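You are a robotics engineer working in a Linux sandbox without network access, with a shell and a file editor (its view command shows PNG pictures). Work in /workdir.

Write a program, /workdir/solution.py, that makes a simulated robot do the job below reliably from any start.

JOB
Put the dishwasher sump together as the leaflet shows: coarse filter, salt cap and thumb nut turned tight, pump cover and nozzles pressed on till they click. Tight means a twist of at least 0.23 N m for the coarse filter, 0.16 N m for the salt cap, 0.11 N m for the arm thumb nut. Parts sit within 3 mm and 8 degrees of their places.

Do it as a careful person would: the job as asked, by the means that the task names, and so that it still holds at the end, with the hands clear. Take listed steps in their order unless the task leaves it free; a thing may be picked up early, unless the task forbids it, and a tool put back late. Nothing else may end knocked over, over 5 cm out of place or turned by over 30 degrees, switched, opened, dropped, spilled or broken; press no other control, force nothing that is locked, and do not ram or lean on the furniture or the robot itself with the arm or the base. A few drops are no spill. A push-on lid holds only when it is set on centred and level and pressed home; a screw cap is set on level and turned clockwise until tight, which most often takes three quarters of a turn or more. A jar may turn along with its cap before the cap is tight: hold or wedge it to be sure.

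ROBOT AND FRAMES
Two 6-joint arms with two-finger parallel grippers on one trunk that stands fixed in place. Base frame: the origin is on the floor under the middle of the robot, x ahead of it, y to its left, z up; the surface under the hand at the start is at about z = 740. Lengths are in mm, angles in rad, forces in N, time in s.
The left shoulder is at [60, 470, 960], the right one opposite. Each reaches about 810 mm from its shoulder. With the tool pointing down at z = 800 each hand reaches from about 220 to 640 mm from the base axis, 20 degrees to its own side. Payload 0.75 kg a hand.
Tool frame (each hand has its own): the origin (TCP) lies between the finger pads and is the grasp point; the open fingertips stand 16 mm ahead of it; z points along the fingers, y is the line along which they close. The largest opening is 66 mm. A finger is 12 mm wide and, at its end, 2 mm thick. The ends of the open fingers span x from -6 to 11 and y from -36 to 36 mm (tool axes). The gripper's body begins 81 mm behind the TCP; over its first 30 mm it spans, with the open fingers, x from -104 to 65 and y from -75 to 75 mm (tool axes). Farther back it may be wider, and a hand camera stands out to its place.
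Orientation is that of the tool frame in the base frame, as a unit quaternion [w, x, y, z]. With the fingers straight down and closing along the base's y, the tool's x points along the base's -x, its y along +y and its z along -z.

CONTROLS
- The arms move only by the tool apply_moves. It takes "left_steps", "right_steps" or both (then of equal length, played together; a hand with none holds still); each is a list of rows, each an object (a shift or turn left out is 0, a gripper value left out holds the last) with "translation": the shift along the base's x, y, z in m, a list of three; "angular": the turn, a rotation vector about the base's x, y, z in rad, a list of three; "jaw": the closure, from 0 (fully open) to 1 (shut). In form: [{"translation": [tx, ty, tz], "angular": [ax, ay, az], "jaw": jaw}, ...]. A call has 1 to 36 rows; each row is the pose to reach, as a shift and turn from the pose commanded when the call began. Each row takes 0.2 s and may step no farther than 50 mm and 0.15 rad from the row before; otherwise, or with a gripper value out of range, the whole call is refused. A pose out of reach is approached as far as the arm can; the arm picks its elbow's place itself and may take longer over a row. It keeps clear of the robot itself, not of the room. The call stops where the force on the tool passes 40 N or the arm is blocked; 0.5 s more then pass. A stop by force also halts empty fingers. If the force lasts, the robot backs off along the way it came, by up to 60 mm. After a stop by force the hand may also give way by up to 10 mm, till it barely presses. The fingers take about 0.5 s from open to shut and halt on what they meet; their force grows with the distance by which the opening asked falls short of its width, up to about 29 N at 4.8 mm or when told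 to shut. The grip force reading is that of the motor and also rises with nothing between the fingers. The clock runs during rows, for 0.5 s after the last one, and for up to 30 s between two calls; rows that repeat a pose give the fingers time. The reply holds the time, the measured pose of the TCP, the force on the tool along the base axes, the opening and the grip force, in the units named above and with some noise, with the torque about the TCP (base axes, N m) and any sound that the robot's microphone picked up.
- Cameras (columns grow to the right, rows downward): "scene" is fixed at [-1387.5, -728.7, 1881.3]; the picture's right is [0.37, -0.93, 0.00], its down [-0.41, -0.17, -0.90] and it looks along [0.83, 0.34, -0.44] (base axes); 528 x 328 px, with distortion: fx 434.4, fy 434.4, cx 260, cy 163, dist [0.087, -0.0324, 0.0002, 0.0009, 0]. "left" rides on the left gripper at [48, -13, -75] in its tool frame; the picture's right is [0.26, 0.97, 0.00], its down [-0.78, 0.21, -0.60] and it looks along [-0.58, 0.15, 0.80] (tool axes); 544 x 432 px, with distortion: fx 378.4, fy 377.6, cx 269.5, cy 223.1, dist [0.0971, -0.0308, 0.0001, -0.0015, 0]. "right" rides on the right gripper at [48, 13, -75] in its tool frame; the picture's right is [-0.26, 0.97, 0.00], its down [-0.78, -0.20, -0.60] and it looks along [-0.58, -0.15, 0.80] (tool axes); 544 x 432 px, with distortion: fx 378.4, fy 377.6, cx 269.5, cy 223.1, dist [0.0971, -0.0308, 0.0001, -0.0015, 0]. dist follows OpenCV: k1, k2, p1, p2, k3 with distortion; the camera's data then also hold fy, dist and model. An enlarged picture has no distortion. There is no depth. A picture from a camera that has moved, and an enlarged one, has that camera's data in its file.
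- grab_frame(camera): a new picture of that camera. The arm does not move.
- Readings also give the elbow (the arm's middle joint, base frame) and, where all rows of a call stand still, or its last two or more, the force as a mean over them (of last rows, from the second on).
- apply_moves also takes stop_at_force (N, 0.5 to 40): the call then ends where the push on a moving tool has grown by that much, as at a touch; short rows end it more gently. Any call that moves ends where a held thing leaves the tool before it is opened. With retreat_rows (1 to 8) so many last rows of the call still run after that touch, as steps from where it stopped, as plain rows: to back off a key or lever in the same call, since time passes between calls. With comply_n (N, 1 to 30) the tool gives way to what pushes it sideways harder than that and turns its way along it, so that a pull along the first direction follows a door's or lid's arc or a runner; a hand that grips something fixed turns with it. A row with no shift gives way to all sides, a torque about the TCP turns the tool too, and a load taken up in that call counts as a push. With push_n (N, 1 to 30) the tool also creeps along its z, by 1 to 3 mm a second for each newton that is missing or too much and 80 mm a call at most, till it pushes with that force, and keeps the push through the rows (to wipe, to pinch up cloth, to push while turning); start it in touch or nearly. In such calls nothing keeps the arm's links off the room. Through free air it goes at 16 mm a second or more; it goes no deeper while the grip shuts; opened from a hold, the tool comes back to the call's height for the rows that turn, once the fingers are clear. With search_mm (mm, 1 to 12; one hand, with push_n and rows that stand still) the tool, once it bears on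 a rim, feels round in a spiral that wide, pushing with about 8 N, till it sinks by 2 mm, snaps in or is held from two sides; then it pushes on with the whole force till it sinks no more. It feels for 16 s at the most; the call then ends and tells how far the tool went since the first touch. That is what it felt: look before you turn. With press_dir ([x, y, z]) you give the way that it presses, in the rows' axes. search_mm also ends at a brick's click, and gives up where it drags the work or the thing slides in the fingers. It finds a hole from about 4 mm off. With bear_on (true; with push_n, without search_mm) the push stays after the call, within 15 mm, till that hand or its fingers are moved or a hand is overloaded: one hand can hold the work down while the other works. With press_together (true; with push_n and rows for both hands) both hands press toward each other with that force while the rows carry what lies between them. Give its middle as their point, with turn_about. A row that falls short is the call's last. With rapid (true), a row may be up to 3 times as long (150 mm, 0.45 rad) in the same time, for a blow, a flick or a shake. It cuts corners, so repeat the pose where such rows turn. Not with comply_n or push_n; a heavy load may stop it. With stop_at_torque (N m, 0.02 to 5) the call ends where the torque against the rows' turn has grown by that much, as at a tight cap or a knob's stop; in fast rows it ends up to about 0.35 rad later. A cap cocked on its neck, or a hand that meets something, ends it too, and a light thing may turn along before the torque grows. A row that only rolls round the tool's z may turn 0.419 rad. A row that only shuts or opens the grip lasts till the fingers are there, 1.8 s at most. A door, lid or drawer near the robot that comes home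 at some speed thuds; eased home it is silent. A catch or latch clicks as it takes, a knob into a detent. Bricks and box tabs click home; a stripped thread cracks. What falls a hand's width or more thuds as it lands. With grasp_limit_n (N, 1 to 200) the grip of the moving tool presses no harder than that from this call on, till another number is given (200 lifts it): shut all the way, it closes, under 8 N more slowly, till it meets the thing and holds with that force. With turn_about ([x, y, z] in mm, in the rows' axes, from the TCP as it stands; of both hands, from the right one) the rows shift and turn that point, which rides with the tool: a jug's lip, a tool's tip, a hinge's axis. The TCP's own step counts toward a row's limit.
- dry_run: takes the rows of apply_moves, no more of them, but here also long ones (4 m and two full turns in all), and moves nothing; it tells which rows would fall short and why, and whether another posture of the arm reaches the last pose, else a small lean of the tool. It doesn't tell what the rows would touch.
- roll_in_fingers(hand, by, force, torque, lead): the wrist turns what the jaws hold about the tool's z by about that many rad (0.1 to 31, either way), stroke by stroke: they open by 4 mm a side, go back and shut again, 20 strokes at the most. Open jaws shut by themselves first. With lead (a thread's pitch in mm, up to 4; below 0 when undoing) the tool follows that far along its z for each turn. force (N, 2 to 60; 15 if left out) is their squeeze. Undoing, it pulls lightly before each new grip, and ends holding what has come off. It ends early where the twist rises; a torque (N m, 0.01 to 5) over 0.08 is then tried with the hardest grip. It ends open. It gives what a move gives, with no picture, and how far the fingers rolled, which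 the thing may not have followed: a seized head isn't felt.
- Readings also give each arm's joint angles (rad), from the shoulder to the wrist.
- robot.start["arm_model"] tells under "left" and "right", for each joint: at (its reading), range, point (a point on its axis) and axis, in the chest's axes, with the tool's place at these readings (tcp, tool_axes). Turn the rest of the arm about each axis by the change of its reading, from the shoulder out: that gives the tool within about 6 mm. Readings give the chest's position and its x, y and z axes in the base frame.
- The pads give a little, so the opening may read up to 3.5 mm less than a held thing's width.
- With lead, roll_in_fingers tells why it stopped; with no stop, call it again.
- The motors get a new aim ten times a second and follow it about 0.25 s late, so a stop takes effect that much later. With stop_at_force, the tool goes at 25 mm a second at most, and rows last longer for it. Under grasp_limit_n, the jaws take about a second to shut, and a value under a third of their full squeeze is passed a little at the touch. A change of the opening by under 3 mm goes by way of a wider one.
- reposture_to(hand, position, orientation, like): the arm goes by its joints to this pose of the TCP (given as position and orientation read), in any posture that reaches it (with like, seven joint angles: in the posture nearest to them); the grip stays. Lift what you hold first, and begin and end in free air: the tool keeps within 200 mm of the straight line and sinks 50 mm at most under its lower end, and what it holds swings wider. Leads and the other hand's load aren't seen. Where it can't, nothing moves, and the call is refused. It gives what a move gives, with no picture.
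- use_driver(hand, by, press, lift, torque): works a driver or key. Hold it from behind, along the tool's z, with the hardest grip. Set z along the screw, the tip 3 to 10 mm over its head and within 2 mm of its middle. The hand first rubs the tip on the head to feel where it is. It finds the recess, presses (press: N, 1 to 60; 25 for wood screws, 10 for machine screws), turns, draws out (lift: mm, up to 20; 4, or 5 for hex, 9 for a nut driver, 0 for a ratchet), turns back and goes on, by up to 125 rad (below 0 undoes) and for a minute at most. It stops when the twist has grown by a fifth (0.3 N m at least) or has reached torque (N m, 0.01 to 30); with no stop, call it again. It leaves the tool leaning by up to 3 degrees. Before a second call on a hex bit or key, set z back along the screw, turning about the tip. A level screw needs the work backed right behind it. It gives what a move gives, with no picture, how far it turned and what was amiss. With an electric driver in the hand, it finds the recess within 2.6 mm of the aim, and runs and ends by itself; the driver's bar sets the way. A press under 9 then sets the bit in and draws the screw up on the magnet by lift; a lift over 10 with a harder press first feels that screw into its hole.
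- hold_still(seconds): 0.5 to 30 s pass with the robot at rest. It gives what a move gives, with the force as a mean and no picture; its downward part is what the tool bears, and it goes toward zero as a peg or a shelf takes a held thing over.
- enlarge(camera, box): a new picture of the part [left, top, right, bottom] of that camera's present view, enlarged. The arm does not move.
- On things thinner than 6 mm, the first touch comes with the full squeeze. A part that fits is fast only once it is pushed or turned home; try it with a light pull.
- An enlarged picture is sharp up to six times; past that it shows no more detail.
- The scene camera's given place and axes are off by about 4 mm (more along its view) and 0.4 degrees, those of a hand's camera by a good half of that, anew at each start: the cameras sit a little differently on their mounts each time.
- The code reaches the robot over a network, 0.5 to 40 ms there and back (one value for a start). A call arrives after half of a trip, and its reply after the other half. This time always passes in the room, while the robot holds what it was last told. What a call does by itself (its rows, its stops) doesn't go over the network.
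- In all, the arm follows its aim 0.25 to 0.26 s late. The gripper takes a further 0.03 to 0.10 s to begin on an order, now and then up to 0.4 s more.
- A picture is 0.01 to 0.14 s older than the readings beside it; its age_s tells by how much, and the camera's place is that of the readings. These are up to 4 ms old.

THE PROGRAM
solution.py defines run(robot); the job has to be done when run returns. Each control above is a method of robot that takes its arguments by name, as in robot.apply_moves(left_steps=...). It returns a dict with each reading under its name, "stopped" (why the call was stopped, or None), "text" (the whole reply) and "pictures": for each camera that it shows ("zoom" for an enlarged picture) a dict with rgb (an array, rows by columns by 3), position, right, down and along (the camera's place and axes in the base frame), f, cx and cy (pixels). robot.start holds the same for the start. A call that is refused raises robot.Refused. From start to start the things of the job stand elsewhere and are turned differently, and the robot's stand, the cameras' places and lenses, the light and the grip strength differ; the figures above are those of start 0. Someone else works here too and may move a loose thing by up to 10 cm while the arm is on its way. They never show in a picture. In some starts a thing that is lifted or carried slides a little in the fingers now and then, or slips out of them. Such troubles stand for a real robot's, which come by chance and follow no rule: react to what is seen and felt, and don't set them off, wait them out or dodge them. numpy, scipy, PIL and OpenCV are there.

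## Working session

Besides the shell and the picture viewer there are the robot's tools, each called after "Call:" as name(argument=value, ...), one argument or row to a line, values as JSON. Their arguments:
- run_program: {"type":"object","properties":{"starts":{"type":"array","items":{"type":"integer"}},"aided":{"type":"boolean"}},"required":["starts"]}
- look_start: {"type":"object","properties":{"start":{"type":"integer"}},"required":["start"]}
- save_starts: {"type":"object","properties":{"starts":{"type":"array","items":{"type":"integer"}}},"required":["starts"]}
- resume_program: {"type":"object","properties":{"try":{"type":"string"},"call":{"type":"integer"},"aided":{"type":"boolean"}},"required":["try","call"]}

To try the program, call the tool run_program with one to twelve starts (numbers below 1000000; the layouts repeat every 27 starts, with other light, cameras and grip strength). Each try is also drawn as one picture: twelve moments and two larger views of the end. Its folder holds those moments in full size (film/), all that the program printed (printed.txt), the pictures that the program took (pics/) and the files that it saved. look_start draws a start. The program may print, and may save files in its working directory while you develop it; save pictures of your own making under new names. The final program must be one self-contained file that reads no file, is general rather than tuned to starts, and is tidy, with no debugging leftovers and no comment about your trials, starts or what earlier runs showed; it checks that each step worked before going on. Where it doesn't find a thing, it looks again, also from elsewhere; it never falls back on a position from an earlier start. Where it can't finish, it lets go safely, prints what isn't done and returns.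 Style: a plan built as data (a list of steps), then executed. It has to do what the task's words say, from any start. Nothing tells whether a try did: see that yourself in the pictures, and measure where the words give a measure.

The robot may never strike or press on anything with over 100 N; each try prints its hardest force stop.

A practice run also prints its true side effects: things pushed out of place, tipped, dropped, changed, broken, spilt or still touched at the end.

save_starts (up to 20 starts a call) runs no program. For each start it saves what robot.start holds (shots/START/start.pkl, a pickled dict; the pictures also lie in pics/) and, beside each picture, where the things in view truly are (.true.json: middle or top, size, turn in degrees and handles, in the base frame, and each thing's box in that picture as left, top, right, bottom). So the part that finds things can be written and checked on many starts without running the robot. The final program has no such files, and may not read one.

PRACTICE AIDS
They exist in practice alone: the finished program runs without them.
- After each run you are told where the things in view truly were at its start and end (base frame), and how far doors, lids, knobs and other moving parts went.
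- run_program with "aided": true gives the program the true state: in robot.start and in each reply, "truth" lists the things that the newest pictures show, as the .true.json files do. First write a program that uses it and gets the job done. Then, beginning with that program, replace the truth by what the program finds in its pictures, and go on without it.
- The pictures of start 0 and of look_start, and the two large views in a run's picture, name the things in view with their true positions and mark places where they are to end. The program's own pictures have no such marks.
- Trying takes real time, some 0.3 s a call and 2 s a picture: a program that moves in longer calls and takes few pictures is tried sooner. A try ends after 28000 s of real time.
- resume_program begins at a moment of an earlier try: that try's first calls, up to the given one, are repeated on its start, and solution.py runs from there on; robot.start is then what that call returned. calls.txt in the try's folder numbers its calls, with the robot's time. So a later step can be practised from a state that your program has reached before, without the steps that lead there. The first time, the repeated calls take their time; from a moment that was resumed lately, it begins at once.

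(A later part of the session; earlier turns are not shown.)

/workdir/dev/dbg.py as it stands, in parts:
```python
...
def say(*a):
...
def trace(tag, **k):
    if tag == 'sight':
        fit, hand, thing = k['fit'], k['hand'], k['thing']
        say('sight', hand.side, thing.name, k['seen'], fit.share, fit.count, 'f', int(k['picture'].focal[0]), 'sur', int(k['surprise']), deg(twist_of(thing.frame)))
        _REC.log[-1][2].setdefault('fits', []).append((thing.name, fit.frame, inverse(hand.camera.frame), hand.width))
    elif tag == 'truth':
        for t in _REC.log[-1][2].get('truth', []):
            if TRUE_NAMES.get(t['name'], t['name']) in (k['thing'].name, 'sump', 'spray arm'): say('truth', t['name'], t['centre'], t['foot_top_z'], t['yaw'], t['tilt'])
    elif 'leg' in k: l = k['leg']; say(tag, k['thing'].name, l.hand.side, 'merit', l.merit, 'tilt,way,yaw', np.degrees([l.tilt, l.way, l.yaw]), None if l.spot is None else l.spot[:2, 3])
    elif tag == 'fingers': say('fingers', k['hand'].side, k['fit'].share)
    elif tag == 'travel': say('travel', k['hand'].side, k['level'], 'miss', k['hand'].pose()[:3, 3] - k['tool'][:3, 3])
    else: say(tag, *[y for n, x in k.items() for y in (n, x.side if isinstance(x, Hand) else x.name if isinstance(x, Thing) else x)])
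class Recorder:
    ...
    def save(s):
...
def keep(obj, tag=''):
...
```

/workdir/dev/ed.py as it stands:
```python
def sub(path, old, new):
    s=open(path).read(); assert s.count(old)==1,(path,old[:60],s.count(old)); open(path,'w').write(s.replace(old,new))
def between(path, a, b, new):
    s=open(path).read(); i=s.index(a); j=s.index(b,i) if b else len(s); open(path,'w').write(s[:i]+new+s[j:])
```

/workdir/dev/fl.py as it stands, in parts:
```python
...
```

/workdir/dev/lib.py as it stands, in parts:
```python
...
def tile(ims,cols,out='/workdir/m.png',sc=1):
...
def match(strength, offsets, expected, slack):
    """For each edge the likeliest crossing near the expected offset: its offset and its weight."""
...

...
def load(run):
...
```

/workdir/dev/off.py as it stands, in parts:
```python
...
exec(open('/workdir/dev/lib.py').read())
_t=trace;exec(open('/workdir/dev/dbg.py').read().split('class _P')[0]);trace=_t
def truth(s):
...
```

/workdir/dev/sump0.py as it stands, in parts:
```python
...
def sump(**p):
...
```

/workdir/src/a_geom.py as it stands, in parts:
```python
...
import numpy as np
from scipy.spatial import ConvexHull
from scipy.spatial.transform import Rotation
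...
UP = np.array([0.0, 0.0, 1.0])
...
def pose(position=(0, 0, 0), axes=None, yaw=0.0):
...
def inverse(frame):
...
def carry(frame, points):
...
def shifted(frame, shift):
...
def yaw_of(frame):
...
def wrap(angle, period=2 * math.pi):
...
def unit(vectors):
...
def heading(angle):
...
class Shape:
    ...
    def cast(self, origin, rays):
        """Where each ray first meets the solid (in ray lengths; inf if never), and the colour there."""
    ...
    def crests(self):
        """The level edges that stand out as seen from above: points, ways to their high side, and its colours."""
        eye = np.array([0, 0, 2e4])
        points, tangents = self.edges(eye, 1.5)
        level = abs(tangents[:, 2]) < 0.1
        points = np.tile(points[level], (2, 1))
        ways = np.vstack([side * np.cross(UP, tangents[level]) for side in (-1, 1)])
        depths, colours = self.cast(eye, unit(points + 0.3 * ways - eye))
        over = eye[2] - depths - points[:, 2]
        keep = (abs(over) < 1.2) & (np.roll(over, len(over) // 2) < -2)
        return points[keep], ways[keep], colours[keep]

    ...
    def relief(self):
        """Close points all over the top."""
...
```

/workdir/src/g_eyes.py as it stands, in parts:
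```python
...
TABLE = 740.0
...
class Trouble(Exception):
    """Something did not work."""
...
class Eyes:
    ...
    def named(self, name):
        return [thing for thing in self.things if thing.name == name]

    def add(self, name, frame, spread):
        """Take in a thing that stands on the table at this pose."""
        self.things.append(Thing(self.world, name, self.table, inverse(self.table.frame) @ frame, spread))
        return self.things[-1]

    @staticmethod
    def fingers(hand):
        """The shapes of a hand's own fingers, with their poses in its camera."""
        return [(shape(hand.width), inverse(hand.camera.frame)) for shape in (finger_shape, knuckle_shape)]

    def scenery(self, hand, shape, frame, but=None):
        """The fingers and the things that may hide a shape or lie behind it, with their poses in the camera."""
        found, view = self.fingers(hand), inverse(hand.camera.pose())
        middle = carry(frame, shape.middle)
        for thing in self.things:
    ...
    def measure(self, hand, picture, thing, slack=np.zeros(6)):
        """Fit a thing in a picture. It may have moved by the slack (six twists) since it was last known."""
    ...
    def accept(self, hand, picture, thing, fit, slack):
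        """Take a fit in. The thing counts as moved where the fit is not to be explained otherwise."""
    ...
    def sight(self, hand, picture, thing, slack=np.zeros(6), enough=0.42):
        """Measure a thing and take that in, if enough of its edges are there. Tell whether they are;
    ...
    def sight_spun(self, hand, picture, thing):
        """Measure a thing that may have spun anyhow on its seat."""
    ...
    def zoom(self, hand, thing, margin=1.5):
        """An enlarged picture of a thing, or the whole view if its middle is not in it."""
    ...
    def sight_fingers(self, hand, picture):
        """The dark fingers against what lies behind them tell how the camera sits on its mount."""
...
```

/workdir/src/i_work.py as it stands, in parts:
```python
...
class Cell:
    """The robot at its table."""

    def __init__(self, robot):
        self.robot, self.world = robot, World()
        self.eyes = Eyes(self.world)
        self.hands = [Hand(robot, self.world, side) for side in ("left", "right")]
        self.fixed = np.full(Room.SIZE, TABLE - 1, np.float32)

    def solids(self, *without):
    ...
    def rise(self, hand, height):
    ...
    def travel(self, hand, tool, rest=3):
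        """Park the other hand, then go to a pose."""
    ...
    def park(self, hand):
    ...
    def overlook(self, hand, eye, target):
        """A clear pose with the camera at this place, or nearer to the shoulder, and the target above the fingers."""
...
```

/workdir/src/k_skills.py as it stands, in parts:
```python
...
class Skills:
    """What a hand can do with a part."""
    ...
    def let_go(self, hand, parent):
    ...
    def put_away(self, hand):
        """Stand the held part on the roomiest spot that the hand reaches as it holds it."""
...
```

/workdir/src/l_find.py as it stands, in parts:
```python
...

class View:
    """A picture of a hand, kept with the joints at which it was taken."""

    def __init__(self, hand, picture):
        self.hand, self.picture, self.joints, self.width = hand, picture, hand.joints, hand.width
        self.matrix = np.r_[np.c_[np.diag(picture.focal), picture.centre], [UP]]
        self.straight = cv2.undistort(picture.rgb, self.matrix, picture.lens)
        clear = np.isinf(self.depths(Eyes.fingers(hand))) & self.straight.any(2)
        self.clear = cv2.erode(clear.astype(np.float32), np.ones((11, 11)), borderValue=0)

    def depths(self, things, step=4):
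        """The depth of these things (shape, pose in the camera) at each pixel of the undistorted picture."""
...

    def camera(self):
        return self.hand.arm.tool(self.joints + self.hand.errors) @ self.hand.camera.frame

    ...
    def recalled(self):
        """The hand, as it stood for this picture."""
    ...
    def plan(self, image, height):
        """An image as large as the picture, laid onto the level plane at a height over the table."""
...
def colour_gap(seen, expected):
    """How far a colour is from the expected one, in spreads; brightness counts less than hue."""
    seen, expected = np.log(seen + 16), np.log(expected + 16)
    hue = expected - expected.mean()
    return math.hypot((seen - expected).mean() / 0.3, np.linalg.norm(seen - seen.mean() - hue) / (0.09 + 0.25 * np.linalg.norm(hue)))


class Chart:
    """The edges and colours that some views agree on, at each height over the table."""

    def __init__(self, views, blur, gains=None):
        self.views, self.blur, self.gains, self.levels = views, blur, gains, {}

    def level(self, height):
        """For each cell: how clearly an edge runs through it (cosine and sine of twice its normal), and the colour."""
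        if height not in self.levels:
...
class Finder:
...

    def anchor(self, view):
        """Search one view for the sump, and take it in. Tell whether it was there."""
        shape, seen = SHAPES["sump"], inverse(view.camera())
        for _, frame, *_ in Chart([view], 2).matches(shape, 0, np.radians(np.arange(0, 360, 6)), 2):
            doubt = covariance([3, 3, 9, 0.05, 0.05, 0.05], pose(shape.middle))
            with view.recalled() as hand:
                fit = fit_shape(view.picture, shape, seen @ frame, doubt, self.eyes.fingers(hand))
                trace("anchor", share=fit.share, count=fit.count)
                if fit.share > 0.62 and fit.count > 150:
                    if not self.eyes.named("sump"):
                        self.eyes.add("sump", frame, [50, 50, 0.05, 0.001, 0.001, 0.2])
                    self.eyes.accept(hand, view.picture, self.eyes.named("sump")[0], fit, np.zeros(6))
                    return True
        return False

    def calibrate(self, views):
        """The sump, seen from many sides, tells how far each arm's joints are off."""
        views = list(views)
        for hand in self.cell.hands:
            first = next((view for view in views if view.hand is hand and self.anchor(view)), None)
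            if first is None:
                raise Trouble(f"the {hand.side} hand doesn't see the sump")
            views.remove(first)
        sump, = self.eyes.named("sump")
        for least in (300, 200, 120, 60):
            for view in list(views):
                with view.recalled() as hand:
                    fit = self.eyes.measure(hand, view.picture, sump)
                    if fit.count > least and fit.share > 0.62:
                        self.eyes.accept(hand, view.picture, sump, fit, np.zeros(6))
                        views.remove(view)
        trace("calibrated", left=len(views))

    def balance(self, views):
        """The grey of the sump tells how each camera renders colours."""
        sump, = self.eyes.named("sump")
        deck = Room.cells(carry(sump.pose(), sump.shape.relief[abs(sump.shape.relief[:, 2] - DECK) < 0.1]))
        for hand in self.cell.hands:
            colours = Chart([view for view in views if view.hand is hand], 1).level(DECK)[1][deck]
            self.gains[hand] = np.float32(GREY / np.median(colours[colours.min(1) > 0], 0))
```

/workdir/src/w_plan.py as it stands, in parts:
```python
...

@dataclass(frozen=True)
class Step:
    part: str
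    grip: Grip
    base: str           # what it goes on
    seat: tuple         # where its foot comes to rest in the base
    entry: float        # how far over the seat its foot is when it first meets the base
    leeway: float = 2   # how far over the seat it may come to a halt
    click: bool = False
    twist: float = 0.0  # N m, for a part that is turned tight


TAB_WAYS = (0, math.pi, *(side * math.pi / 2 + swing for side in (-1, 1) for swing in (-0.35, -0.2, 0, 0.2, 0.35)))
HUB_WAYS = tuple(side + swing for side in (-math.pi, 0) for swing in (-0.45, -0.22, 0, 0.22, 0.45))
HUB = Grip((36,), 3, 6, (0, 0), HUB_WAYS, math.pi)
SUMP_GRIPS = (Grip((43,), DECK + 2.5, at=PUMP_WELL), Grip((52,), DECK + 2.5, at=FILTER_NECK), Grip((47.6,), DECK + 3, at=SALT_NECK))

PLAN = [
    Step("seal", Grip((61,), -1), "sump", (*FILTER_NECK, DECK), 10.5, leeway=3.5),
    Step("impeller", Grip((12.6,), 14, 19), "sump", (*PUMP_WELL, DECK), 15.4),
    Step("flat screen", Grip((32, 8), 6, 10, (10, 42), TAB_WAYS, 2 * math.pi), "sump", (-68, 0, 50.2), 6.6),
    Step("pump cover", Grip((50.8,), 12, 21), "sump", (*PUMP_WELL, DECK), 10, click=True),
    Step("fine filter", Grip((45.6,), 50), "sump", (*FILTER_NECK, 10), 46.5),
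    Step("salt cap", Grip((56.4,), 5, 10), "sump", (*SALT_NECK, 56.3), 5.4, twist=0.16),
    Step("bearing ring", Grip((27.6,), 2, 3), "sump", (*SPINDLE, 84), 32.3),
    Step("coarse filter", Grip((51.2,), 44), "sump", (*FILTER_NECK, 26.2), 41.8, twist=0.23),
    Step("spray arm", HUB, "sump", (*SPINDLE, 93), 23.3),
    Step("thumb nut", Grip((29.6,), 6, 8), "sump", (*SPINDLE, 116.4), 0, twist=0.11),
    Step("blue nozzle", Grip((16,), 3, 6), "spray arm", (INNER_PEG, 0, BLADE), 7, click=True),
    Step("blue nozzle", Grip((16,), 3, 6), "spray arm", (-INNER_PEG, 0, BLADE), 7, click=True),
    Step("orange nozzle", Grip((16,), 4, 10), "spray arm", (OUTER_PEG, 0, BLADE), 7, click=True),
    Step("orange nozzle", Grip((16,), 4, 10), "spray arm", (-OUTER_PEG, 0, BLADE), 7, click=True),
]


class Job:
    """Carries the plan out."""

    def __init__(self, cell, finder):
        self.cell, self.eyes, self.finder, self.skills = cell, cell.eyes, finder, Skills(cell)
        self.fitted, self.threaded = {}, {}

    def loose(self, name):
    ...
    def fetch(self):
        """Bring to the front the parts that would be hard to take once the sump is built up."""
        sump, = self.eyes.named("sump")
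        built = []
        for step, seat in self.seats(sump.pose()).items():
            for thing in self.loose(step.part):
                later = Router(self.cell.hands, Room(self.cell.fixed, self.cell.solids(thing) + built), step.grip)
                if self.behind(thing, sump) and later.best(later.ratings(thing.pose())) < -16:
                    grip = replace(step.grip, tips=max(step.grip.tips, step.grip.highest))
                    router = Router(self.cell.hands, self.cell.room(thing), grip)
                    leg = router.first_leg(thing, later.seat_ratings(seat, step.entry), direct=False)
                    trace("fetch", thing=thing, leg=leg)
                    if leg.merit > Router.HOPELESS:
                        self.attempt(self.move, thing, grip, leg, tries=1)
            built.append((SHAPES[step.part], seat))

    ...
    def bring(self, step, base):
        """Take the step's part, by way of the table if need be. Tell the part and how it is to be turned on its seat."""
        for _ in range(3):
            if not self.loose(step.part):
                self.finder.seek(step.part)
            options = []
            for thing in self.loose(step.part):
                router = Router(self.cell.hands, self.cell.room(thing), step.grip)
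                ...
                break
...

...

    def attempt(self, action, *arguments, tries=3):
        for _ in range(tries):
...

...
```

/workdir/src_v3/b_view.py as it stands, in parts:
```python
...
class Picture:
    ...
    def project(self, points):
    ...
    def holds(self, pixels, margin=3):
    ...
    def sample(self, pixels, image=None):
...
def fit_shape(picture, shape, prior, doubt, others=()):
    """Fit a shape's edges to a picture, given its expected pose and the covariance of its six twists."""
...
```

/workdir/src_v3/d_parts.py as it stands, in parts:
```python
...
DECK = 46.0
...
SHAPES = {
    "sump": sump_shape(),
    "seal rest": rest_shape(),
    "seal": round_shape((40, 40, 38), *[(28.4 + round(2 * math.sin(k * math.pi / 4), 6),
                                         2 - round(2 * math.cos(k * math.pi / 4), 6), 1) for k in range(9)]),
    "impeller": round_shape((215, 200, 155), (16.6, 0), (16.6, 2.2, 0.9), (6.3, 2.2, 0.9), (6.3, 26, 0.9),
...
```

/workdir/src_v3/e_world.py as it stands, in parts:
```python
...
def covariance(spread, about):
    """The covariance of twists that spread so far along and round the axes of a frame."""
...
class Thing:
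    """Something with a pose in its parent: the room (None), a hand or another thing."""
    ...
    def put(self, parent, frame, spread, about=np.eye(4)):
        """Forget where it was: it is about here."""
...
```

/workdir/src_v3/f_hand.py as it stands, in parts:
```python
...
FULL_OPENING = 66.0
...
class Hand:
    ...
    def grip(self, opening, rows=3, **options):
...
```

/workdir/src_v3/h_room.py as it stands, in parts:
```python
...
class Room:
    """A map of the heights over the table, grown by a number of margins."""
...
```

```bash
cd /workdir; cp -r src src_v4; cat > /tmp/e1.py <<'EOF'
exec(open('/workdir/dev/ed.py').read())
F='/workdir/src/l_find.py'
sub(F,'''class View:
''','''@dataclass(frozen=True)
class Look:
    """How a thing shows from above."""

    colour: tuple
    period: float = 0.1         # the turn after which it looks the same
    heights: tuple = (0,)       # at which its foot may stand


LOOKS = {
    "sump": Look(GREY, 2 * math.pi),
    "spray arm": Look((198, 196, 193), math.pi),
    "flat screen": Look((148, 143, 133), 2 * math.pi),
    "seal": Look((67, 59, 50), heights=(9, 0)),
    "coarse filter": Look((65, 146, 146), math.pi),
    "salt cap": Look((98, 166, 99)),
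    "fine filter": Look((247, 238, 228)),
    "pump cover": Look((255, 248, 233)),
    "bearing ring": Look((223, 90, 83)),
    "blue nozzle": Look((86, 116, 176)),
    "orange nozzle": Look((236, 138, 63)),
    "thumb nut": Look((108, 107, 106)),
    "impeller": Look((176, 166, 133)),
}

# Where the left camera stands, and the point of the table that it looks at. The right one mirrors it.
OUTLOOKS = [((330, 170, 1130), (500, 20)), ((290, 40, 1100), (340, 30)), ((370, 110, 1110), (280, 130)),
            ((320, 220, 1200), (385, 310)), ((260, 300, 1110), (340, 250)), ((390, 330, 1120), (270, 300)),
            ((320, 420, 1200), (385, 310)), ((320, 520, 1200), (385, 310)), ((330, 500, 1110), (330, 340)),
            ((440, 490, 1110), (480, 300)), ((560, 400, 1110), (620, 280)), ((420, 240, 1140), (520, 380)),
            ((560, 130, 1110), (640, 40)), ((480, 300, 1060), (560, 20))]


class View:
''')
between(F,'class Chart:','    def anchor','''def correlate(field, points, ways):
    """For each cell, how well the edges of a field suit these points round it, whose edges face these ways."""
    cells = np.round(points[:, :2] / Room.CELL).astype(int)
    reach, angles = int(abs(cells).max()), 2 * np.arctan2(ways[:, 1], ways[:, 0])
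    kernel = np.zeros((2 * reach + 1, 2 * reach + 1, 2), np.float32)
    np.add.at(kernel, tuple(cells.T + reach), np.c_[np.cos(angles), np.sin(angles)])
    return cv2.matchTemplate(cv2.copyMakeBorder(field, *[reach] * 4, cv2.BORDER_CONSTANT), kernel, cv2.TM_CCORR)


class Chart:
    """The edges and colours that some views agree on, at each height over the table."""

    def __init__(self, views, blur=0.8, gains=None, doubt=0.5):
        self.views, self.blur, self.gains, self.doubt = views, blur, gains, doubt
        self.level = cache(self.layer)

    def layer(self, height):
        """For each cell: how clearly an edge runs through it (cosine and sine of twice its normal), and the colour."""
        edges, colours = np.zeros((*Room.SIZE, 2), np.float32), np.zeros((*Room.SIZE, 3), np.float32)
        count = np.full((*Room.SIZE, 1), 0.01, np.float32)
        for view in self.views:
            flat, seen = view.plan(view.straight, height), view.plan(view.clear, height)
            dx, dy = (cv2.Sobel(flat, -1, *way, scale=1 / 8) for way in ((0, 1), (1, 0)))
            xx, yy, xy = (cv2.GaussianBlur(np.einsum("ijk,ijk->ij", *pair) * seen, (0, 0), self.blur)
                          for pair in ((dx, dx), (dy, dy), (dx, dy)))
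            edges += np.dstack([xx - yy, 2 * xy]) * (seen / (xx + yy + 60 / self.blur))[..., None]
            colours += flat * seen[..., None] * (self.gains[view.hand] if self.gains else 1)
            count += seen[..., None]
        return edges / (count + self.doubt), colours / count

    def matches(self, name):
        """The poses at which a thing may stand, the likeliest first."""
        look, shape, found = LOOKS[name], SHAPES[name], []
        points, ways = shape.crests
        yaws = np.arange(0, look.period, 0.05 if shape.radius > 100 else 0.1)
        for height in look.heights:
            levels = np.round((points[:, 2] + height) / 3).astype(int) * 3
            bands = [(self.level(level), levels == level) for level in np.unique(levels)]
            best, turns = np.zeros((2, *Room.SIZE), np.float32)
            for yaw in yaws:
                score = sum(correlate(edges, carry(pose(yaw=yaw), points[here]), carry(pose(yaw=yaw), ways[here]))
                            for (edges, _), here in bands) / len(points)
                turns[score > best], best = yaw, np.maximum(best, score)
            for cell in np.argwhere((best == cv2.dilate(best, np.ones((7, 7)))) & (best > 0.08)):
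                frame = pose((*(Room.CORNER + Room.CELL * cell), TABLE + height), yaw=turns[tuple(cell)])
                inner = np.array(Room.cells(carry(frame, points + 1.8 * ways)))
                seen = np.median(np.vstack([colours[tuple(inner[:, here])] for (_, colours), here in bands]), 0)
                gap = colour_gap(seen, look.colour) if self.gains else 0
                found.append((best[tuple(cell)] * math.exp(-gap * gap / 5), frame))
        found = [match for match in found if 225 < match[1][0, 3] < 830 and abs(match[1][1, 3]) < 490]
        return sorted(found, key=lambda match: -match[0])

    def rims(self):
        """The middle, radius and height of each level circle that is seen."""
        heights, radii = np.arange(0, 135, 3), np.arange(8, 33, 2)
        circle = np.array([heading(angle) for angle in np.radians(np.arange(0, 360, 3))])
        best, sizes = np.zeros((2, len(heights), *Room.SIZE), np.float32)
        for k, height in enumerate(heights):
            edges = self.layer(height)[0]
            scores = np.array([correlate(edges, radius * circle, circle) for radius in radii]) / len(circle)
            best[k], sizes[k] = scores.max(0), radii[scores.argmax(0)]
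        peaks = np.argwhere((best == maximum_filter(best, (7, 9, 9))) & (best > 0.52))
        return [(Room.CORNER + Room.CELL * np.array([i, j]), sizes[k, i, j], heights[k]) for k, i, j in peaks]


class Finder:
    """Looks over the table, and finds the sump, the parts and what else stands there."""

    def __init__(self, cell, names):
        self.cell, self.eyes, self.gains, self.obstacles = cell, cell.eyes, {}, []
        self.all = [Thing(cell.world, name, self.eyes.table, np.eye(4), np.zeros(6)) for name in names]
        self.rest = Thing(cell.world, "seal rest", self.eyes.table, np.eye(4), np.zeros(6))
        self.sump, = (thing for thing in self.all if thing.name == "sump")

    def survey(self):
        """Look over the whole table. Until its other things are known, the hands keep high over all of it."""
        self.cell.fixed[:] = TABLE + 125
        for hand in self.cell.hands:
            self.eyes.sight_fingers(hand, hand.whole)
        views = self.overview()
        self.calibrate(views)
        self.balance(views)
        chart = Chart(views, gains=self.gains)
        for thing in self.all:
            if thing not in self.eyes.things:
                self.find(thing, chart)
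        for view in views:
            view.blank(self.cell.solids())
        self.obstacles = Chart(views, doubt=1.2).rims()
        trace("obstacles", found=self.obstacles)
        self.map_obstacles()

    def overview(self, near=None, count=None):
        """Pictures from all outlooks, or from so many that look nearest to a place."""
        stands = [(hand, np.multiply(eye, (1, side, 1)), np.multiply((*target, TABLE), (1, side, 1)))
                  for hand, side in zip(self.cell.hands, (1, -1)) for eye, target in OUTLOOKS]
        order, views = range(len(stands)), []
        if count:
            order = sorted(sorted(order, key=lambda k: math.dist(stands[k][2][:2], near[:2]))[:count])
        for hand, eye, target in (stands[k] for k in order):
            self.cell.travel(hand, self.cell.overlook(hand, eye, target), 2)
            views.append(View(hand, hand.look()))
            trace("view", view=views[-1])
        return views

    def map_obstacles(self):
        """Put a post over each rim that is no part of the job."""
        places = np.moveaxis(np.indices(Room.SIZE), 0, -1) * Room.CELL + Room.CORNER
        self.cell.fixed[:] = TABLE - 1
        for middle, radius, height in self.obstacles:
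            inside = np.linalg.norm(places - middle, axis=2) < max(radius + 5, 24)
            self.cell.fixed[inside] = np.maximum(self.cell.fixed[inside], TABLE + max(height + 6, 40))

    def stand(self, thing, frame, spread):
        """Count a thing as standing on the table at this pose."""
        thing.put(self.eyes.table, inverse(self.eyes.table.frame) @ frame, [spread, spread, 0.05, 0.001, 0.001, spread / 75])
        self.eyes.forget(thing)
        self.eyes.things.append(thing)

    def find(self, thing, chart, tries=5):
        """Look from near by at the likeliest places of a thing, till it is seen there. Tell whether it was."""
        others = [other for other in self.eyes.things if other.parent is self.eyes.table and other is not self.rest]
        taken = Room(np.zeros(Room.SIZE, np.float32), [(other.shape, other.pose()) for other in others]).grown[0] > 0
        free = ((score, frame) for score, frame in chart.matches(thing.name)
                if taken[Room.cells(carry(frame, 0.6 * thing.shape.crests[0]))].mean() < 0.3)
        for score, frame in itertools.islice(free, tries):
            self.stand(thing, frame, 3)
            hand = min(self.cell.hands, key=lambda hand: math.dist(hand.arm.shoulder, frame[:3, 3]))
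            self.cell.view(hand, thing, math.atan2(*(frame[:3, 3] - hand.arm.shoulder)[1::-1]))
            picture = self.eyes.zoom(hand, thing)
            fit = self.eyes.measure(hand, picture, thing)
            points, ways = thing.shape.crests
            colour = np.median(picture.sample(picture.project(carry(fit.frame, points + 1.8 * ways))), 0) * self.gains[hand]
            gap = colour_gap(colour, LOOKS[thing.name].colour)
            trace("candidate", thing=thing, at=frame[:3, 3], score=float(score), share=fit.share, colour=colour, gap=gap)
            if gap < 3 and self.eyes.sight(hand, picture, thing, enough=0.48):
                if frame[2, 3] > TABLE + 5:
                    self.stand(self.rest, shifted(thing.pose(), (TABLE - frame[2, 3]) * UP), 1)
                    self.eyes.sight_spun(hand, picture, self.rest)
                return True
            self.eyes.forget(thing)
        return False

    def seek(self, name, near=None):
        """Look anew for a missing thing: first round the place where it was, then everywhere."""
        thing = next(thing for thing in self.all if thing.name == name and thing not in self.eyes.things)
        for count in (None,) if near is None else (7, None):
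            if self.find(thing, Chart(self.overview(near, count), gains=self.gains), 3 if count else 6):
                self.obstacles = [rim for rim in self.obstacles if math.dist(rim[0], thing.pose()[:2, 3]) > 12]
                return self.map_obstacles()
        raise Trouble(f"the {name} is not to be found")

''')
between(F,'    def anchor','    def calibrate','''    def anchor(self, view):
        """Search one view for the sump, and take it in. Tell whether it was there."""
        shape, seen = self.sump.shape, inverse(view.camera())
        for _, frame in Chart([view], 2).matches("sump")[:2]:
            doubt = covariance([3, 3, 9, 0.05, 0.05, 0.05], pose(shape.middle))
            with view.recalled() as hand:
                fit = fit_shape(view.picture, shape, seen @ frame, doubt, self.eyes.fingers(hand))
                trace("anchor", share=fit.share, count=fit.count)
                if fit.share > 0.62 and fit.count > 150:
                    if self.sump not in self.eyes.things:
                        self.stand(self.sump, frame, 40)
                    self.eyes.accept(hand, view.picture, self.sump, fit, np.zeros(6))
                    return True
        return False

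''')
s=open(F).read()
i=s.index('    def calibrate')
s=s[:i]+s[i:].replace('''        sump, = self.eyes.named("sump")
        for least''','''        for least''').replace('view.picture, sump','view.picture, self.sump').replace('''        sump, = self.eyes.named("sump")
        deck = Room.cells(carry(sump.pose(), sump.shape.relief[abs(sump.shape.relief[:, 2] - DECK) < 0.1]))''','''        top = self.sump.shape.relief
        deck = Room.cells(carry(self.sump.pose(), top[abs(top[:, 2] - DECK) < 0.1]))''').replace('hand], 1).level(DECK)','hand]).layer(DECK)')
open(F,'w').write(s)
sub(F,'''    def camera(self):''','''    def blank(self, solids):
        """Leave these solids out of the view."""
        seen = inverse(self.camera())
        covered = np.isfinite(self.depths([(shape, seen @ frame) for shape, frame in solids]))
        self.clear = self.clear * (1 - cv2.dilate(covered.astype(np.float32), np.ones((9, 9))))

    def camera(self):''')
sub(F,'np.log(seen + 16), np.log(expected + 16)','np.log(np.add(seen, 16)), np.log(np.add(expected, 16))')
A='/workdir/src/a_geom.py'
sub(A,'from scipy.spatial import ConvexHull','from scipy.ndimage import maximum_filter\nfrom scipy.spatial import ConvexHull')
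sub(A,'points, ways to their high side, and its colours."""','points, and the ways to their high side."""')
sub(A,'''        depths, colours = self.cast(eye, unit(points + 0.3 * ways - eye))
        over = eye[2] - depths - points[:, 2]''','''        over = eye[2] - self.cast(eye, unit(points + 0.3 * ways - eye))[0] - points[:, 2]''')
sub(A,'return points[keep], ways[keep], colours[keep]','return points[keep], ways[keep]')
G='/workdir/src/g_eyes.py'
between(G,'    def add(self','    @staticmethod\n    def fingers','''    def forget(self, thing):
        self.things = [other for other in self.things if other is not thing]

''')
EOF
python3 /tmp/e1.py; cat > /tmp/t1.py <<'EOF'
exec(open('/workdir/dev/fl.py').read())
for n in map(int,sys.argv[1:]):
    c,views,T=survey(n);t0=time.time()
    names=[x for x in LOOKS for _ in range(1+('nozzle' in x))]
    f=Finder(c,names);f.calibrate(views);f.balance(views);ch=Chart(views,gains=f.gains);out=[];t1=time.time()
    for th in f.all[1:]:
        others=[o for o in c.eyes.things]
        taken=Room(np.zeros(Room.SIZE,np.float32),[(o.shape,o.pose()) for o in others]).grown[0]>0
        M=[(s,F) for s,F in ch.matches(th.name)[:60] if taken[Room.cells(carry(F,.6*th.shape.crests[0]))].mean()<.3]
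        hit=[k for k,(s,F) in enumerate(M) if any(math.dist(F[:3,3],G[:3,3])<7 for G in T.get(th.name,[]))]
        if hit:
            s,F=M[hit[0]];G=min(T[th.name],key=lambda G:math.dist(F[:3,3],G[:3,3]));f.stand(th,F,3)
            dy=math.degrees(wrap(yaw_of(F)-yaw_of(G),LOOKS[th.name].period))
            out.append(f'{th.name[:4]}:{hit[0]}/{s:.2f}'+(f'/{dy:.0f}' if abs(dy)>4 else ''))
        else: out.append(f'{th.name[:4]}:MISS')
    print(n,round(t1-t0),round(time.time()-t1),*out,flush=True)
EOF
(python3 /tmp/t1.py 1 3 4 7 9 10 > /tmp/o1 2>&1 &) ; python3 /tmp/t1.py 12 20 22 31 39; sleep 45; cat /tmp/o1
```

```text
12 48 17 spra:0/0.64 flat:0/0.56 seal:0/0.71 coar:0/0.48 salt:0/0.71 fine:0/0.87 pump:0/0.82 bear:0/0.76 blue:0/0.58 blue:0/0.57 oran:0/0.55 oran:2/0.22 thum:0/0.62 impe:4/0.20
20 43 14 spra:0/0.67 flat:0/0.66 seal:0/0.76 coar:0/0.50 salt:0/0.77 fine:0/0.80 pump:0/0.81 bear:0/0.55 blue:0/0.60 blue:0/0.59 oran:0/0.56 oran:0/0.53 thum:0/0.59 impe:9/0.16
22 43 13 spra:0/0.65 flat:0/0.60 seal:0/0.68 coar:0/0.51 salt:0/0.73 fine:0/0.83 pump:0/0.86 bear:0/0.73 blue:0/0.66 blue:0/0.65 oran:0/0.55 oran:0/0.42 thum:0/0.62 impe:0/0.28
31 40 12 spra:0/0.65 flat:0/0.55 seal:0/0.69 coar:0/0.42 salt:0/0.68 fine:0/0.85 pump:0/0.78 bear:0/0.61 blue:0/0.58 blue:0/0.22 oran:0/0.62 oran:0/0.47 thum:0/0.59 impe:3/0.21
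39 42 13 spra:0/0.63 flat:0/0.61 seal:0/0.75 coar:0/0.50 salt:0/0.74 fine:0/0.89 pump:0/0.82 bear:0/0.75 blue:0/0.60 blue:0/0.59 oran:0/0.55 oran:1/0.27 thum:0/0.65 impe:5/0.20
1 57 15 spra:0/0.68 flat:MISS seal:0/0.73 coar:0/0.54 salt:0/0.73 fine:0/0.79 pump:0/0.87 bear:0/0.76 blue:0/0.59 blue:0/0.45 oran:0/0.64 oran:0/0.61 thum:0/0.67 impe:0/0.27
3 44 13 spra:0/0.68 flat:0/0.59 seal:0/0.74 coar:0/0.42 salt:0/0.75 fine:0/0.79 pump:0/0.85 bear:0/0.68 blue:0/0.64 blue:0/0.61 oran:0/0.59 oran:0/0.58 thum:0/0.65 impe:2/0.23
4 43 12 spra:0/0.65 flat:0/0.56 seal:0/0.72 coar:0/0.47 salt:0/0.71 fine:0/0.83 pump:0/0.84 bear:0/0.62 blue:0/0.62 blue:0/0.34 oran:0/0.58 oran:0/0.41 thum:0/0.57 impe:3/0.23
7 42 12 spra:0/0.62 flat:MISS seal:MISS coar:MISS salt:0/0.77 fine:0/0.80 pump:0/0.78 bear:0/0.75 blue:1/0.60 blue:MISS oran:0/0.52 oran:0/0.49 thum:0/0.69 impe:5/0.25
9 43 12 spra:0/0.66 flat:0/0.60 seal:0/0.73 coar:0/0.52 salt:0/0.74 fine:0/0.80 pump:0/0.88 bear:0/0.74 blue:0/0.62 blue:0/0.39 oran:0/0.61 oran:0/0.60 thum:0/0.66 impe:5/0.20
```

```bash
cd /workdir; cat > /tmp/t2.py <<'EOF'
exec(open('/workdir/dev/fl.py').read())
ims=[]
for n in map(int,sys.argv[1:]):
    c,views,T=survey(n);t0=time.time()
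    names=[x for x in LOOKS for _ in range(1+('nozzle' in x))]
    f=Finder(c,names);f.calibrate(views);f.balance(views)
    pickle.dump((c,f,views,T),open(f'/tmp/k{n}.pkl','wb'))
EOF
sed -i 's/^exec(open(.\/workdir\/dev\/fl.py.).read())$/exec(open("\/workdir\/dev\/fl.py").read())/' /tmp/t2.py
(python3 /tmp/t2.py 1 3 4 7 9 10 > /tmp/o1 2>&1 &) ; python3 /tmp/t2.py 12 20 22 31 39; sleep 40; cat /tmp/o1; ls /tmp/k*.pkl
```

```text
10 43 17 spra:0/0.65 flat:0/0.72 seal:0/0.77 coar:0/0.46 salt:0/0.72 fine:0/0.82 pump:0/0.85 bear:0/0.66 blue:0/0.60 blue:0/0.59 oran:0/0.58 oran:MISS thum:0/0.55 impe:0/0.21
/tmp/k1.pkl
/tmp/k12.pkl
/tmp/k20.pkl
/tmp/k22.pkl
/tmp/k3.pkl
/tmp/k31.pkl
/tmp/k39.pkl
/tmp/k4.pkl
/tmp/k7.pkl
/tmp/k9.pkl
```

```bash
cd /workdir; cat > /tmp/t3.py <<'EOF'
exec(open('/workdir/dev/fl.py').read())
rows=[]
for n in map(int,sys.argv[1:]):
    c,f,views,T=pickle.load(open(f'/tmp/k{n}.pkl','rb'));ch=Chart(views,gains=f.gains)
    for name in T:
        if name in SHAPES and name not in('impeller','sump'):
            for F in T[name]: c.eyes.things.append(Thing(c.world,name,c.eyes.table,shifted(F,-TABLE*UP),np.zeros(6)))
    taken=Room(np.zeros(Room.SIZE,np.float32),c.solids()).grown[0]>0
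    M=[(s,F) for s,F in ch.matches('impeller')[:60] if taken[Room.cells(carry(F,.6*SHAPES['impeller'].crests[0]))].mean()<.3]
    def crop(F,z,txt):
        i,j=Room.cells(F[:3,3]);im=np.clip(np.pad(ch.level(z)[1],((30,30),(30,30),(0,0)))[i+12:i+48,j+12:j+48,::-1],0,255).astype(np.uint8);im=cv2.resize(im,(144,144),interpolation=cv2.INTER_CUBIC);cv2.putText(im,txt,(2,12),0,.45,(0,0,255),1);return im
    G=T['impeller'][0]
    v=min(views,key=lambda v:math.dist(v.camera()[:2,3],G[:2,3])+1e4*(not v.picture.holds(v.picture.project(carry(inverse(v.camera()),G[:3,3])),30)))
    u=v.picture.project(carry(inverse(v.camera()),G[:3,3]+10*UP)).astype(int)
    raw=cv2.resize(np.clip(v.picture.rgb[u[1]-28:u[1]+28,u[0]-28:u[0]+28,::-1],0,255).astype(np.uint8),(144,144),interpolation=cv2.INTER_CUBIC)
    rows+=[raw,crop(G,3,f'{n} z3'),crop(G,12,'z12'),crop(G,27,'z27')]+[crop(F,3,f'{s:.2f} {int(math.dist(F[:2,3],G[:2,3]))}') for s,F in M[:5]]
    for name in ('flat screen','seal','coarse filter','blue nozzle','orange nozzle'):
        if n in(1,7,10):print(n,name,[F[:3,3].round() for F in T.get(name,[])],[(round(float(s),2),F[:3,3].round()) for s,F in ch.matches(name)[:2]])
tile(rows,9)
EOF
python3 /tmp/t3.py 12 20 39 7 1 10
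```

```text
7 flat screen [array([564., 273., 740.])] [(0.56, array([558., 278., 740.])), (0.33, array([566., 420., 740.]))]
7 seal [array([402., 296., 749.])] [(0.69, array([396., 300., 749.])), (0.63, array([398., 298., 740.]))]
7 coarse filter [array([ 662., -181.,  740.])] [(0.51, array([ 660., -174.,  740.])), (0.15, array([486.,  82., 740.]))]
7 blue nozzle [array([404., 216., 740.]), array([568., -97., 740.])] [(0.62, array([400., 222., 740.])), (0.6, array([566., -94., 740.]))]
7 orange nozzle [array([476., -79., 740.]), array([ 301., -183.,  740.])] [(0.52, array([ 300., -182.,  740.])), (0.49, array([474., -76., 740.]))]
1 flat screen [array([578., 138., 740.])] [(0.61, array([572., 144., 740.])), (0.37, array([558., 146., 740.]))]
1 seal [array([431., 188., 749.])] [(0.73, array([426., 192., 749.])), (0.53, array([428., 188., 740.]))]
1 coarse filter [array([ 594., -257.,  740.])] [(0.54, array([ 592., -252.,  740.])), (0.14, array([474., -70., 740.]))]
1 blue nozzle [array([240., -31., 740.]), array([ 306., -196.,  740.])] [(0.59, array([ 304., -192.,  740.])), (0.45, array([238., -28., 740.]))]
1 orange nozzle [array([390.,  98., 740.]), array([331.,  76., 740.])] [(0.64, array([386., 102., 740.])), (0.61, array([326.,  80., 740.]))]
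10 flat screen [array([576.,  55., 740.])] [(0.72, array([580.,  50., 740.])), (0.49, array([594.,  54., 740.]))]
10 seal [array([402.,  69., 749.])] [(0.77, array([406.,  66., 749.])), (0.3, array([410.,  62., 740.]))]
10 coarse filter [array([ 604., -404.,  740.])] [(0.46, array([ 604., -408.,  740.])), (0.16, array([ 484., -180.,  740.]))]
10 blue nozzle [array([ 349., -218.,  740.]), array([ 393., -331.,  740.])] [(0.6, array([ 352., -220.,  740.])), (0.59, array([ 394., -334.,  740.]))]
10 orange nozzle [array([ 456., -325.,  740.]), array([ 638., -146.,  740.])] [(0.58, array([ 458., -328.,  740.])), (0.42, array([ 642., -152.,  740.]))]
```

View /workdir/m.png

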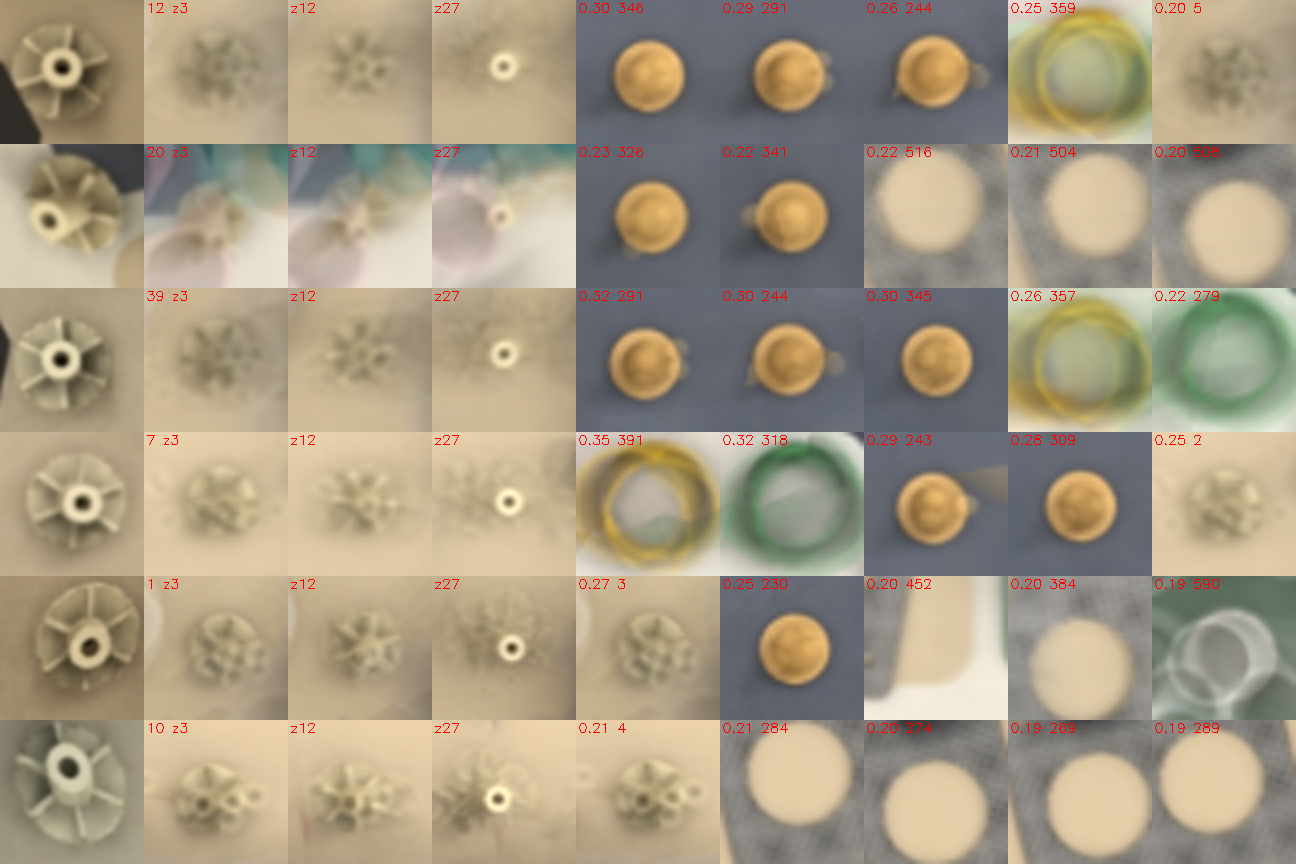

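```bash
cd /workdir; cat > /tmp/e2.py <<'EOF'
exec(open('/workdir/dev/ed.py').read())
F='/workdir/src/l_find.py'
sub(F,'''    heights: tuple = (0,)       # at which its foot may stand
''','''    heights: tuple = (0,)       # at which its foot may stand
    lowest: float = 0.0         # edges below this height are too faint to count

    def crests(self, shape):
        points, ways = shape.crests
        return points[points[:, 2] >= self.lowest], ways[points[:, 2] >= self.lowest]
''')
sub(F,'Look((176, 166, 133))','Look((215, 203, 170), lowest=20)')
sub(F,'''        points, ways = shape.crests
        yaws''','''        points, ways = look.crests(shape)
        yaws''')
sub(F,'points, ways = thing.shape.crests','points, ways = LOOKS[thing.name].crests(thing.shape)')
EOF
python3 /tmp/e2.py; cat > /tmp/t3.py <<'EOF'
exec(open('/workdir/dev/fl.py').read())
rows=[]
for n in map(int,sys.argv[1:]):
    c,f,views,T=pickle.load(open(f'/tmp/k{n}.pkl','rb'));ch=Chart(views,gains=f.gains)
    for name in T:
        if name in SHAPES and name not in('impeller','sump'):
            for F in T[name]: c.eyes.things.append(Thing(c.world,name,c.eyes.table,shifted(F,-TABLE*UP),np.zeros(6)))
    taken=Room(np.zeros(Room.SIZE,np.float32),c.solids()).grown[0]>0
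    M=[(s,F) for s,F in ch.matches('impeller')[:60] if taken[Room.cells(carry(F,.6*SHAPES['impeller'].crests[0]))].mean()<.3]
    G=T['impeller'][0];p,w=LOOKS['impeller'].crests(SHAPES['impeller'])
    print(n,[(round(float(s),2),int(math.dist(F[:2,3],G[:2,3]))) for s,F in M[:4]],np.median(ch.level(27)[1][Room.cells(carry(min((F for s,F in M),key=lambda F:math.dist(F[:2,3],G[:2,3])),p+1.8*w))],0).round())
EOF
python3 /tmp/t3.py 1 3 4 7 9 10 12 20 22 31 39
```

```text
1 [(0.5, 3), (0.31, 231), (0.12, 247), (0.11, 197)] [228. 209. 171.]
3 [(0.45, 2), (0.3, 473), (0.17, 409), (0.15, 463)] [248. 229. 188.]
4 [(0.44, 4), (0.26, 362), (0.13, 488), (0.12, 370)] [265. 246. 201.]
7 [(0.49, 2), (0.29, 322), (0.18, 405), (0.15, 420)] [259. 242. 198.]
9 [(0.42, 2), (0.28, 344), (0.17, 621), (0.15, 635)] [241. 226. 185.]
10 [(0.4, 4), (0.33, 334), (0.14, 311), (0.12, 321)] [264. 242. 196.]
12 [(0.49, 5), (0.29, 192), (0.17, 338), (0.16, 549)] [242. 224. 183.]
20 [(0.16, 2), (0.14, 659), (0.12, 194), (0.1, 179)] [228. 212. 180.]
22 [(0.32, 2), (0.31, 150), (0.13, 383), (0.12, 197)] [221. 206. 168.]
31 [(0.41, 4), (0.26, 362), (0.15, 450), (0.12, 370)] [249. 232. 189.]
39 [(0.5, 5), (0.31, 192), (0.17, 338), (0.13, 209)] [240. 223. 182.]
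```

```bash
cd /workdir; cat > /tmp/e3.py <<'EOF'
exec(open('/workdir/dev/ed.py').read())
sub('/workdir/src/l_find.py','Look((215, 203, 170), lowest=20)','Look((245, 228, 187), lowest=20)')
W='/workdir/src/w_plan.py'
sub(W,'''    def __init__(self, cell, finder):
        self.cell, self.eyes, self.finder, self.skills = cell, cell.eyes, finder, Skills(cell)
        self.fitted, self.threaded = {}, {}
''','''    def __init__(self, robot):
        self.cell = Cell(robot)
        self.eyes, self.skills = self.cell.eyes, Skills(self.cell)
        self.finder = Finder(self.cell, sorted(["sump"] + [step.part for step in PLAN], key=list(LOOKS).index))
        self.fitted, self.threaded, self.lost, self.trouble = {}, {}, {}, None
''')
sub(W,'self.attempt(self.move, thing, grip, leg, tries=1)','self.attempt(self.move, thing, grip, leg, tries=1)')
between(W,'    def attempt(',None,'''    def attempt(self, action, *arguments, tries=4):
        """Try an action, each time with empty hands and with what got lost found again. Tell whether it worked."""
        for _ in range(tries):
            try:
                self.free_hands()
                for thing in list(self.lost):
                    self.eyes.forget(thing)
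                    self.finder.seek(thing, self.lost[thing])
                    del self.lost[thing]
                action(*arguments)
                return True
            except Trouble as trouble:
                trace("TROUBLE", what=str(trouble))
                self.trouble = trouble
                if isinstance(trouble, Lost) and trouble.thing not in self.fitted.values():
                    self.lost[trouble.thing] = trouble.thing.pose()[:3, 3]
        return False

    def free_hands(self):
        for hand in self.cell.hands:
            if hand.held and hand.width > hand.clasp - 4:
                self.cell.rise(hand, 30)
                self.skills.put_away(hand)
            elif hand.held:
                self.skills.let_go(hand, self.eyes.table)
            elif not hand.opening:
                hand.grip(min(FULL_OPENING, hand.width + 14))
                self.cell.rise(hand, 30)

    def withdraw(self):
        for hand in self.cell.hands:
            self.cell.park(hand)

    def assemble(self):
        """Tell what could not be done."""
        if not self.attempt(self.finder.survey, tries=2):
            return [step.part for step in PLAN]
        self.attempt(self.draw_near, tries=1)
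        self.fetch()
        return self.build(0)

    def build(self, first):
        for k, step in list(enumerate(PLAN))[first:]:
            trace("step", job=self, k=k)
            if not self.attempt(self.fit, step):
                return [step.part for step in PLAN[k:]]
        return [] if self.attempt(self.square, math.radians(4)) else ["spray arm in line"]


def run(robot):
    job = Job(robot)
    undone = job.assemble()
    print(f"Not done: {', '.join(undone)} ({job.trouble})." if undone else "The sump is put together.")
    job.lost.clear()
    job.attempt(job.withdraw)
''')
sub(W,'''            if not self.loose(step.part):
                self.finder.seek(step.part)
''','''            if not self.loose(step.part):
                self.finder.seek(next(thing for thing in self.finder.all
                                      if thing.name == step.part and thing not in self.eyes.things))
''')
F='/workdir/src/l_find.py'
sub(F,'''    def seek(self, name, near=None):''','''    def seek(self, thing, near=None):''')
sub(F,'''        thing = next(thing for thing in self.all if thing.name == name and thing not in self.eyes.things)
''','')
sub(F,'f"the {name} is not to be found"','f"the {thing.name} is not to be found"')
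D='/workdir/dev/dbg.py'
sub(D,'''    elif tag == 'fingers':''','''    elif tag == 'step': keep((k['job'], k['k']), PLAN[k['k']].part)
    elif tag == 'view': v = k['view']; _REC.log[-1][2]['survey'] = (v.hand.side, v.joints, v.width)
    elif tag == 'obstacles': say(tag, [(*np.round(m).astype(int).tolist(), int(r), int(h)) for m, r, h in k['found']])
    elif tag == 'fingers':''')
EOF
python3 /tmp/e3.py; cat > dev/z0.py <<'EOF'

_run = run
def run(robot):
    r = Recorder(robot)
    try: _run(r)
    except Exception:
        import traceback; say(traceback.format_exc()); print(traceback.format_exc()[-300:])
    print('calls', len(r.log), 'troubles', [l.split('what ')[-1] for l in _LOG if 'TROUBLE' in l])
    r.save()
EOF
cat > dev/zs.py <<'EOF'

def run(robot):
    r = Recorder(robot)
    try:
        job = Job(r); job.finder.survey(); job.withdraw(); keep((job, -1))
    except Exception:
        import traceback; say(traceback.format_exc()); print(traceback.format_exc()[-300:])
    print('calls', len(r.log), len(job.eyes.things))
    r.save()
EOF
./mk.sh dev/zs.py
```

```text
(no output)
```

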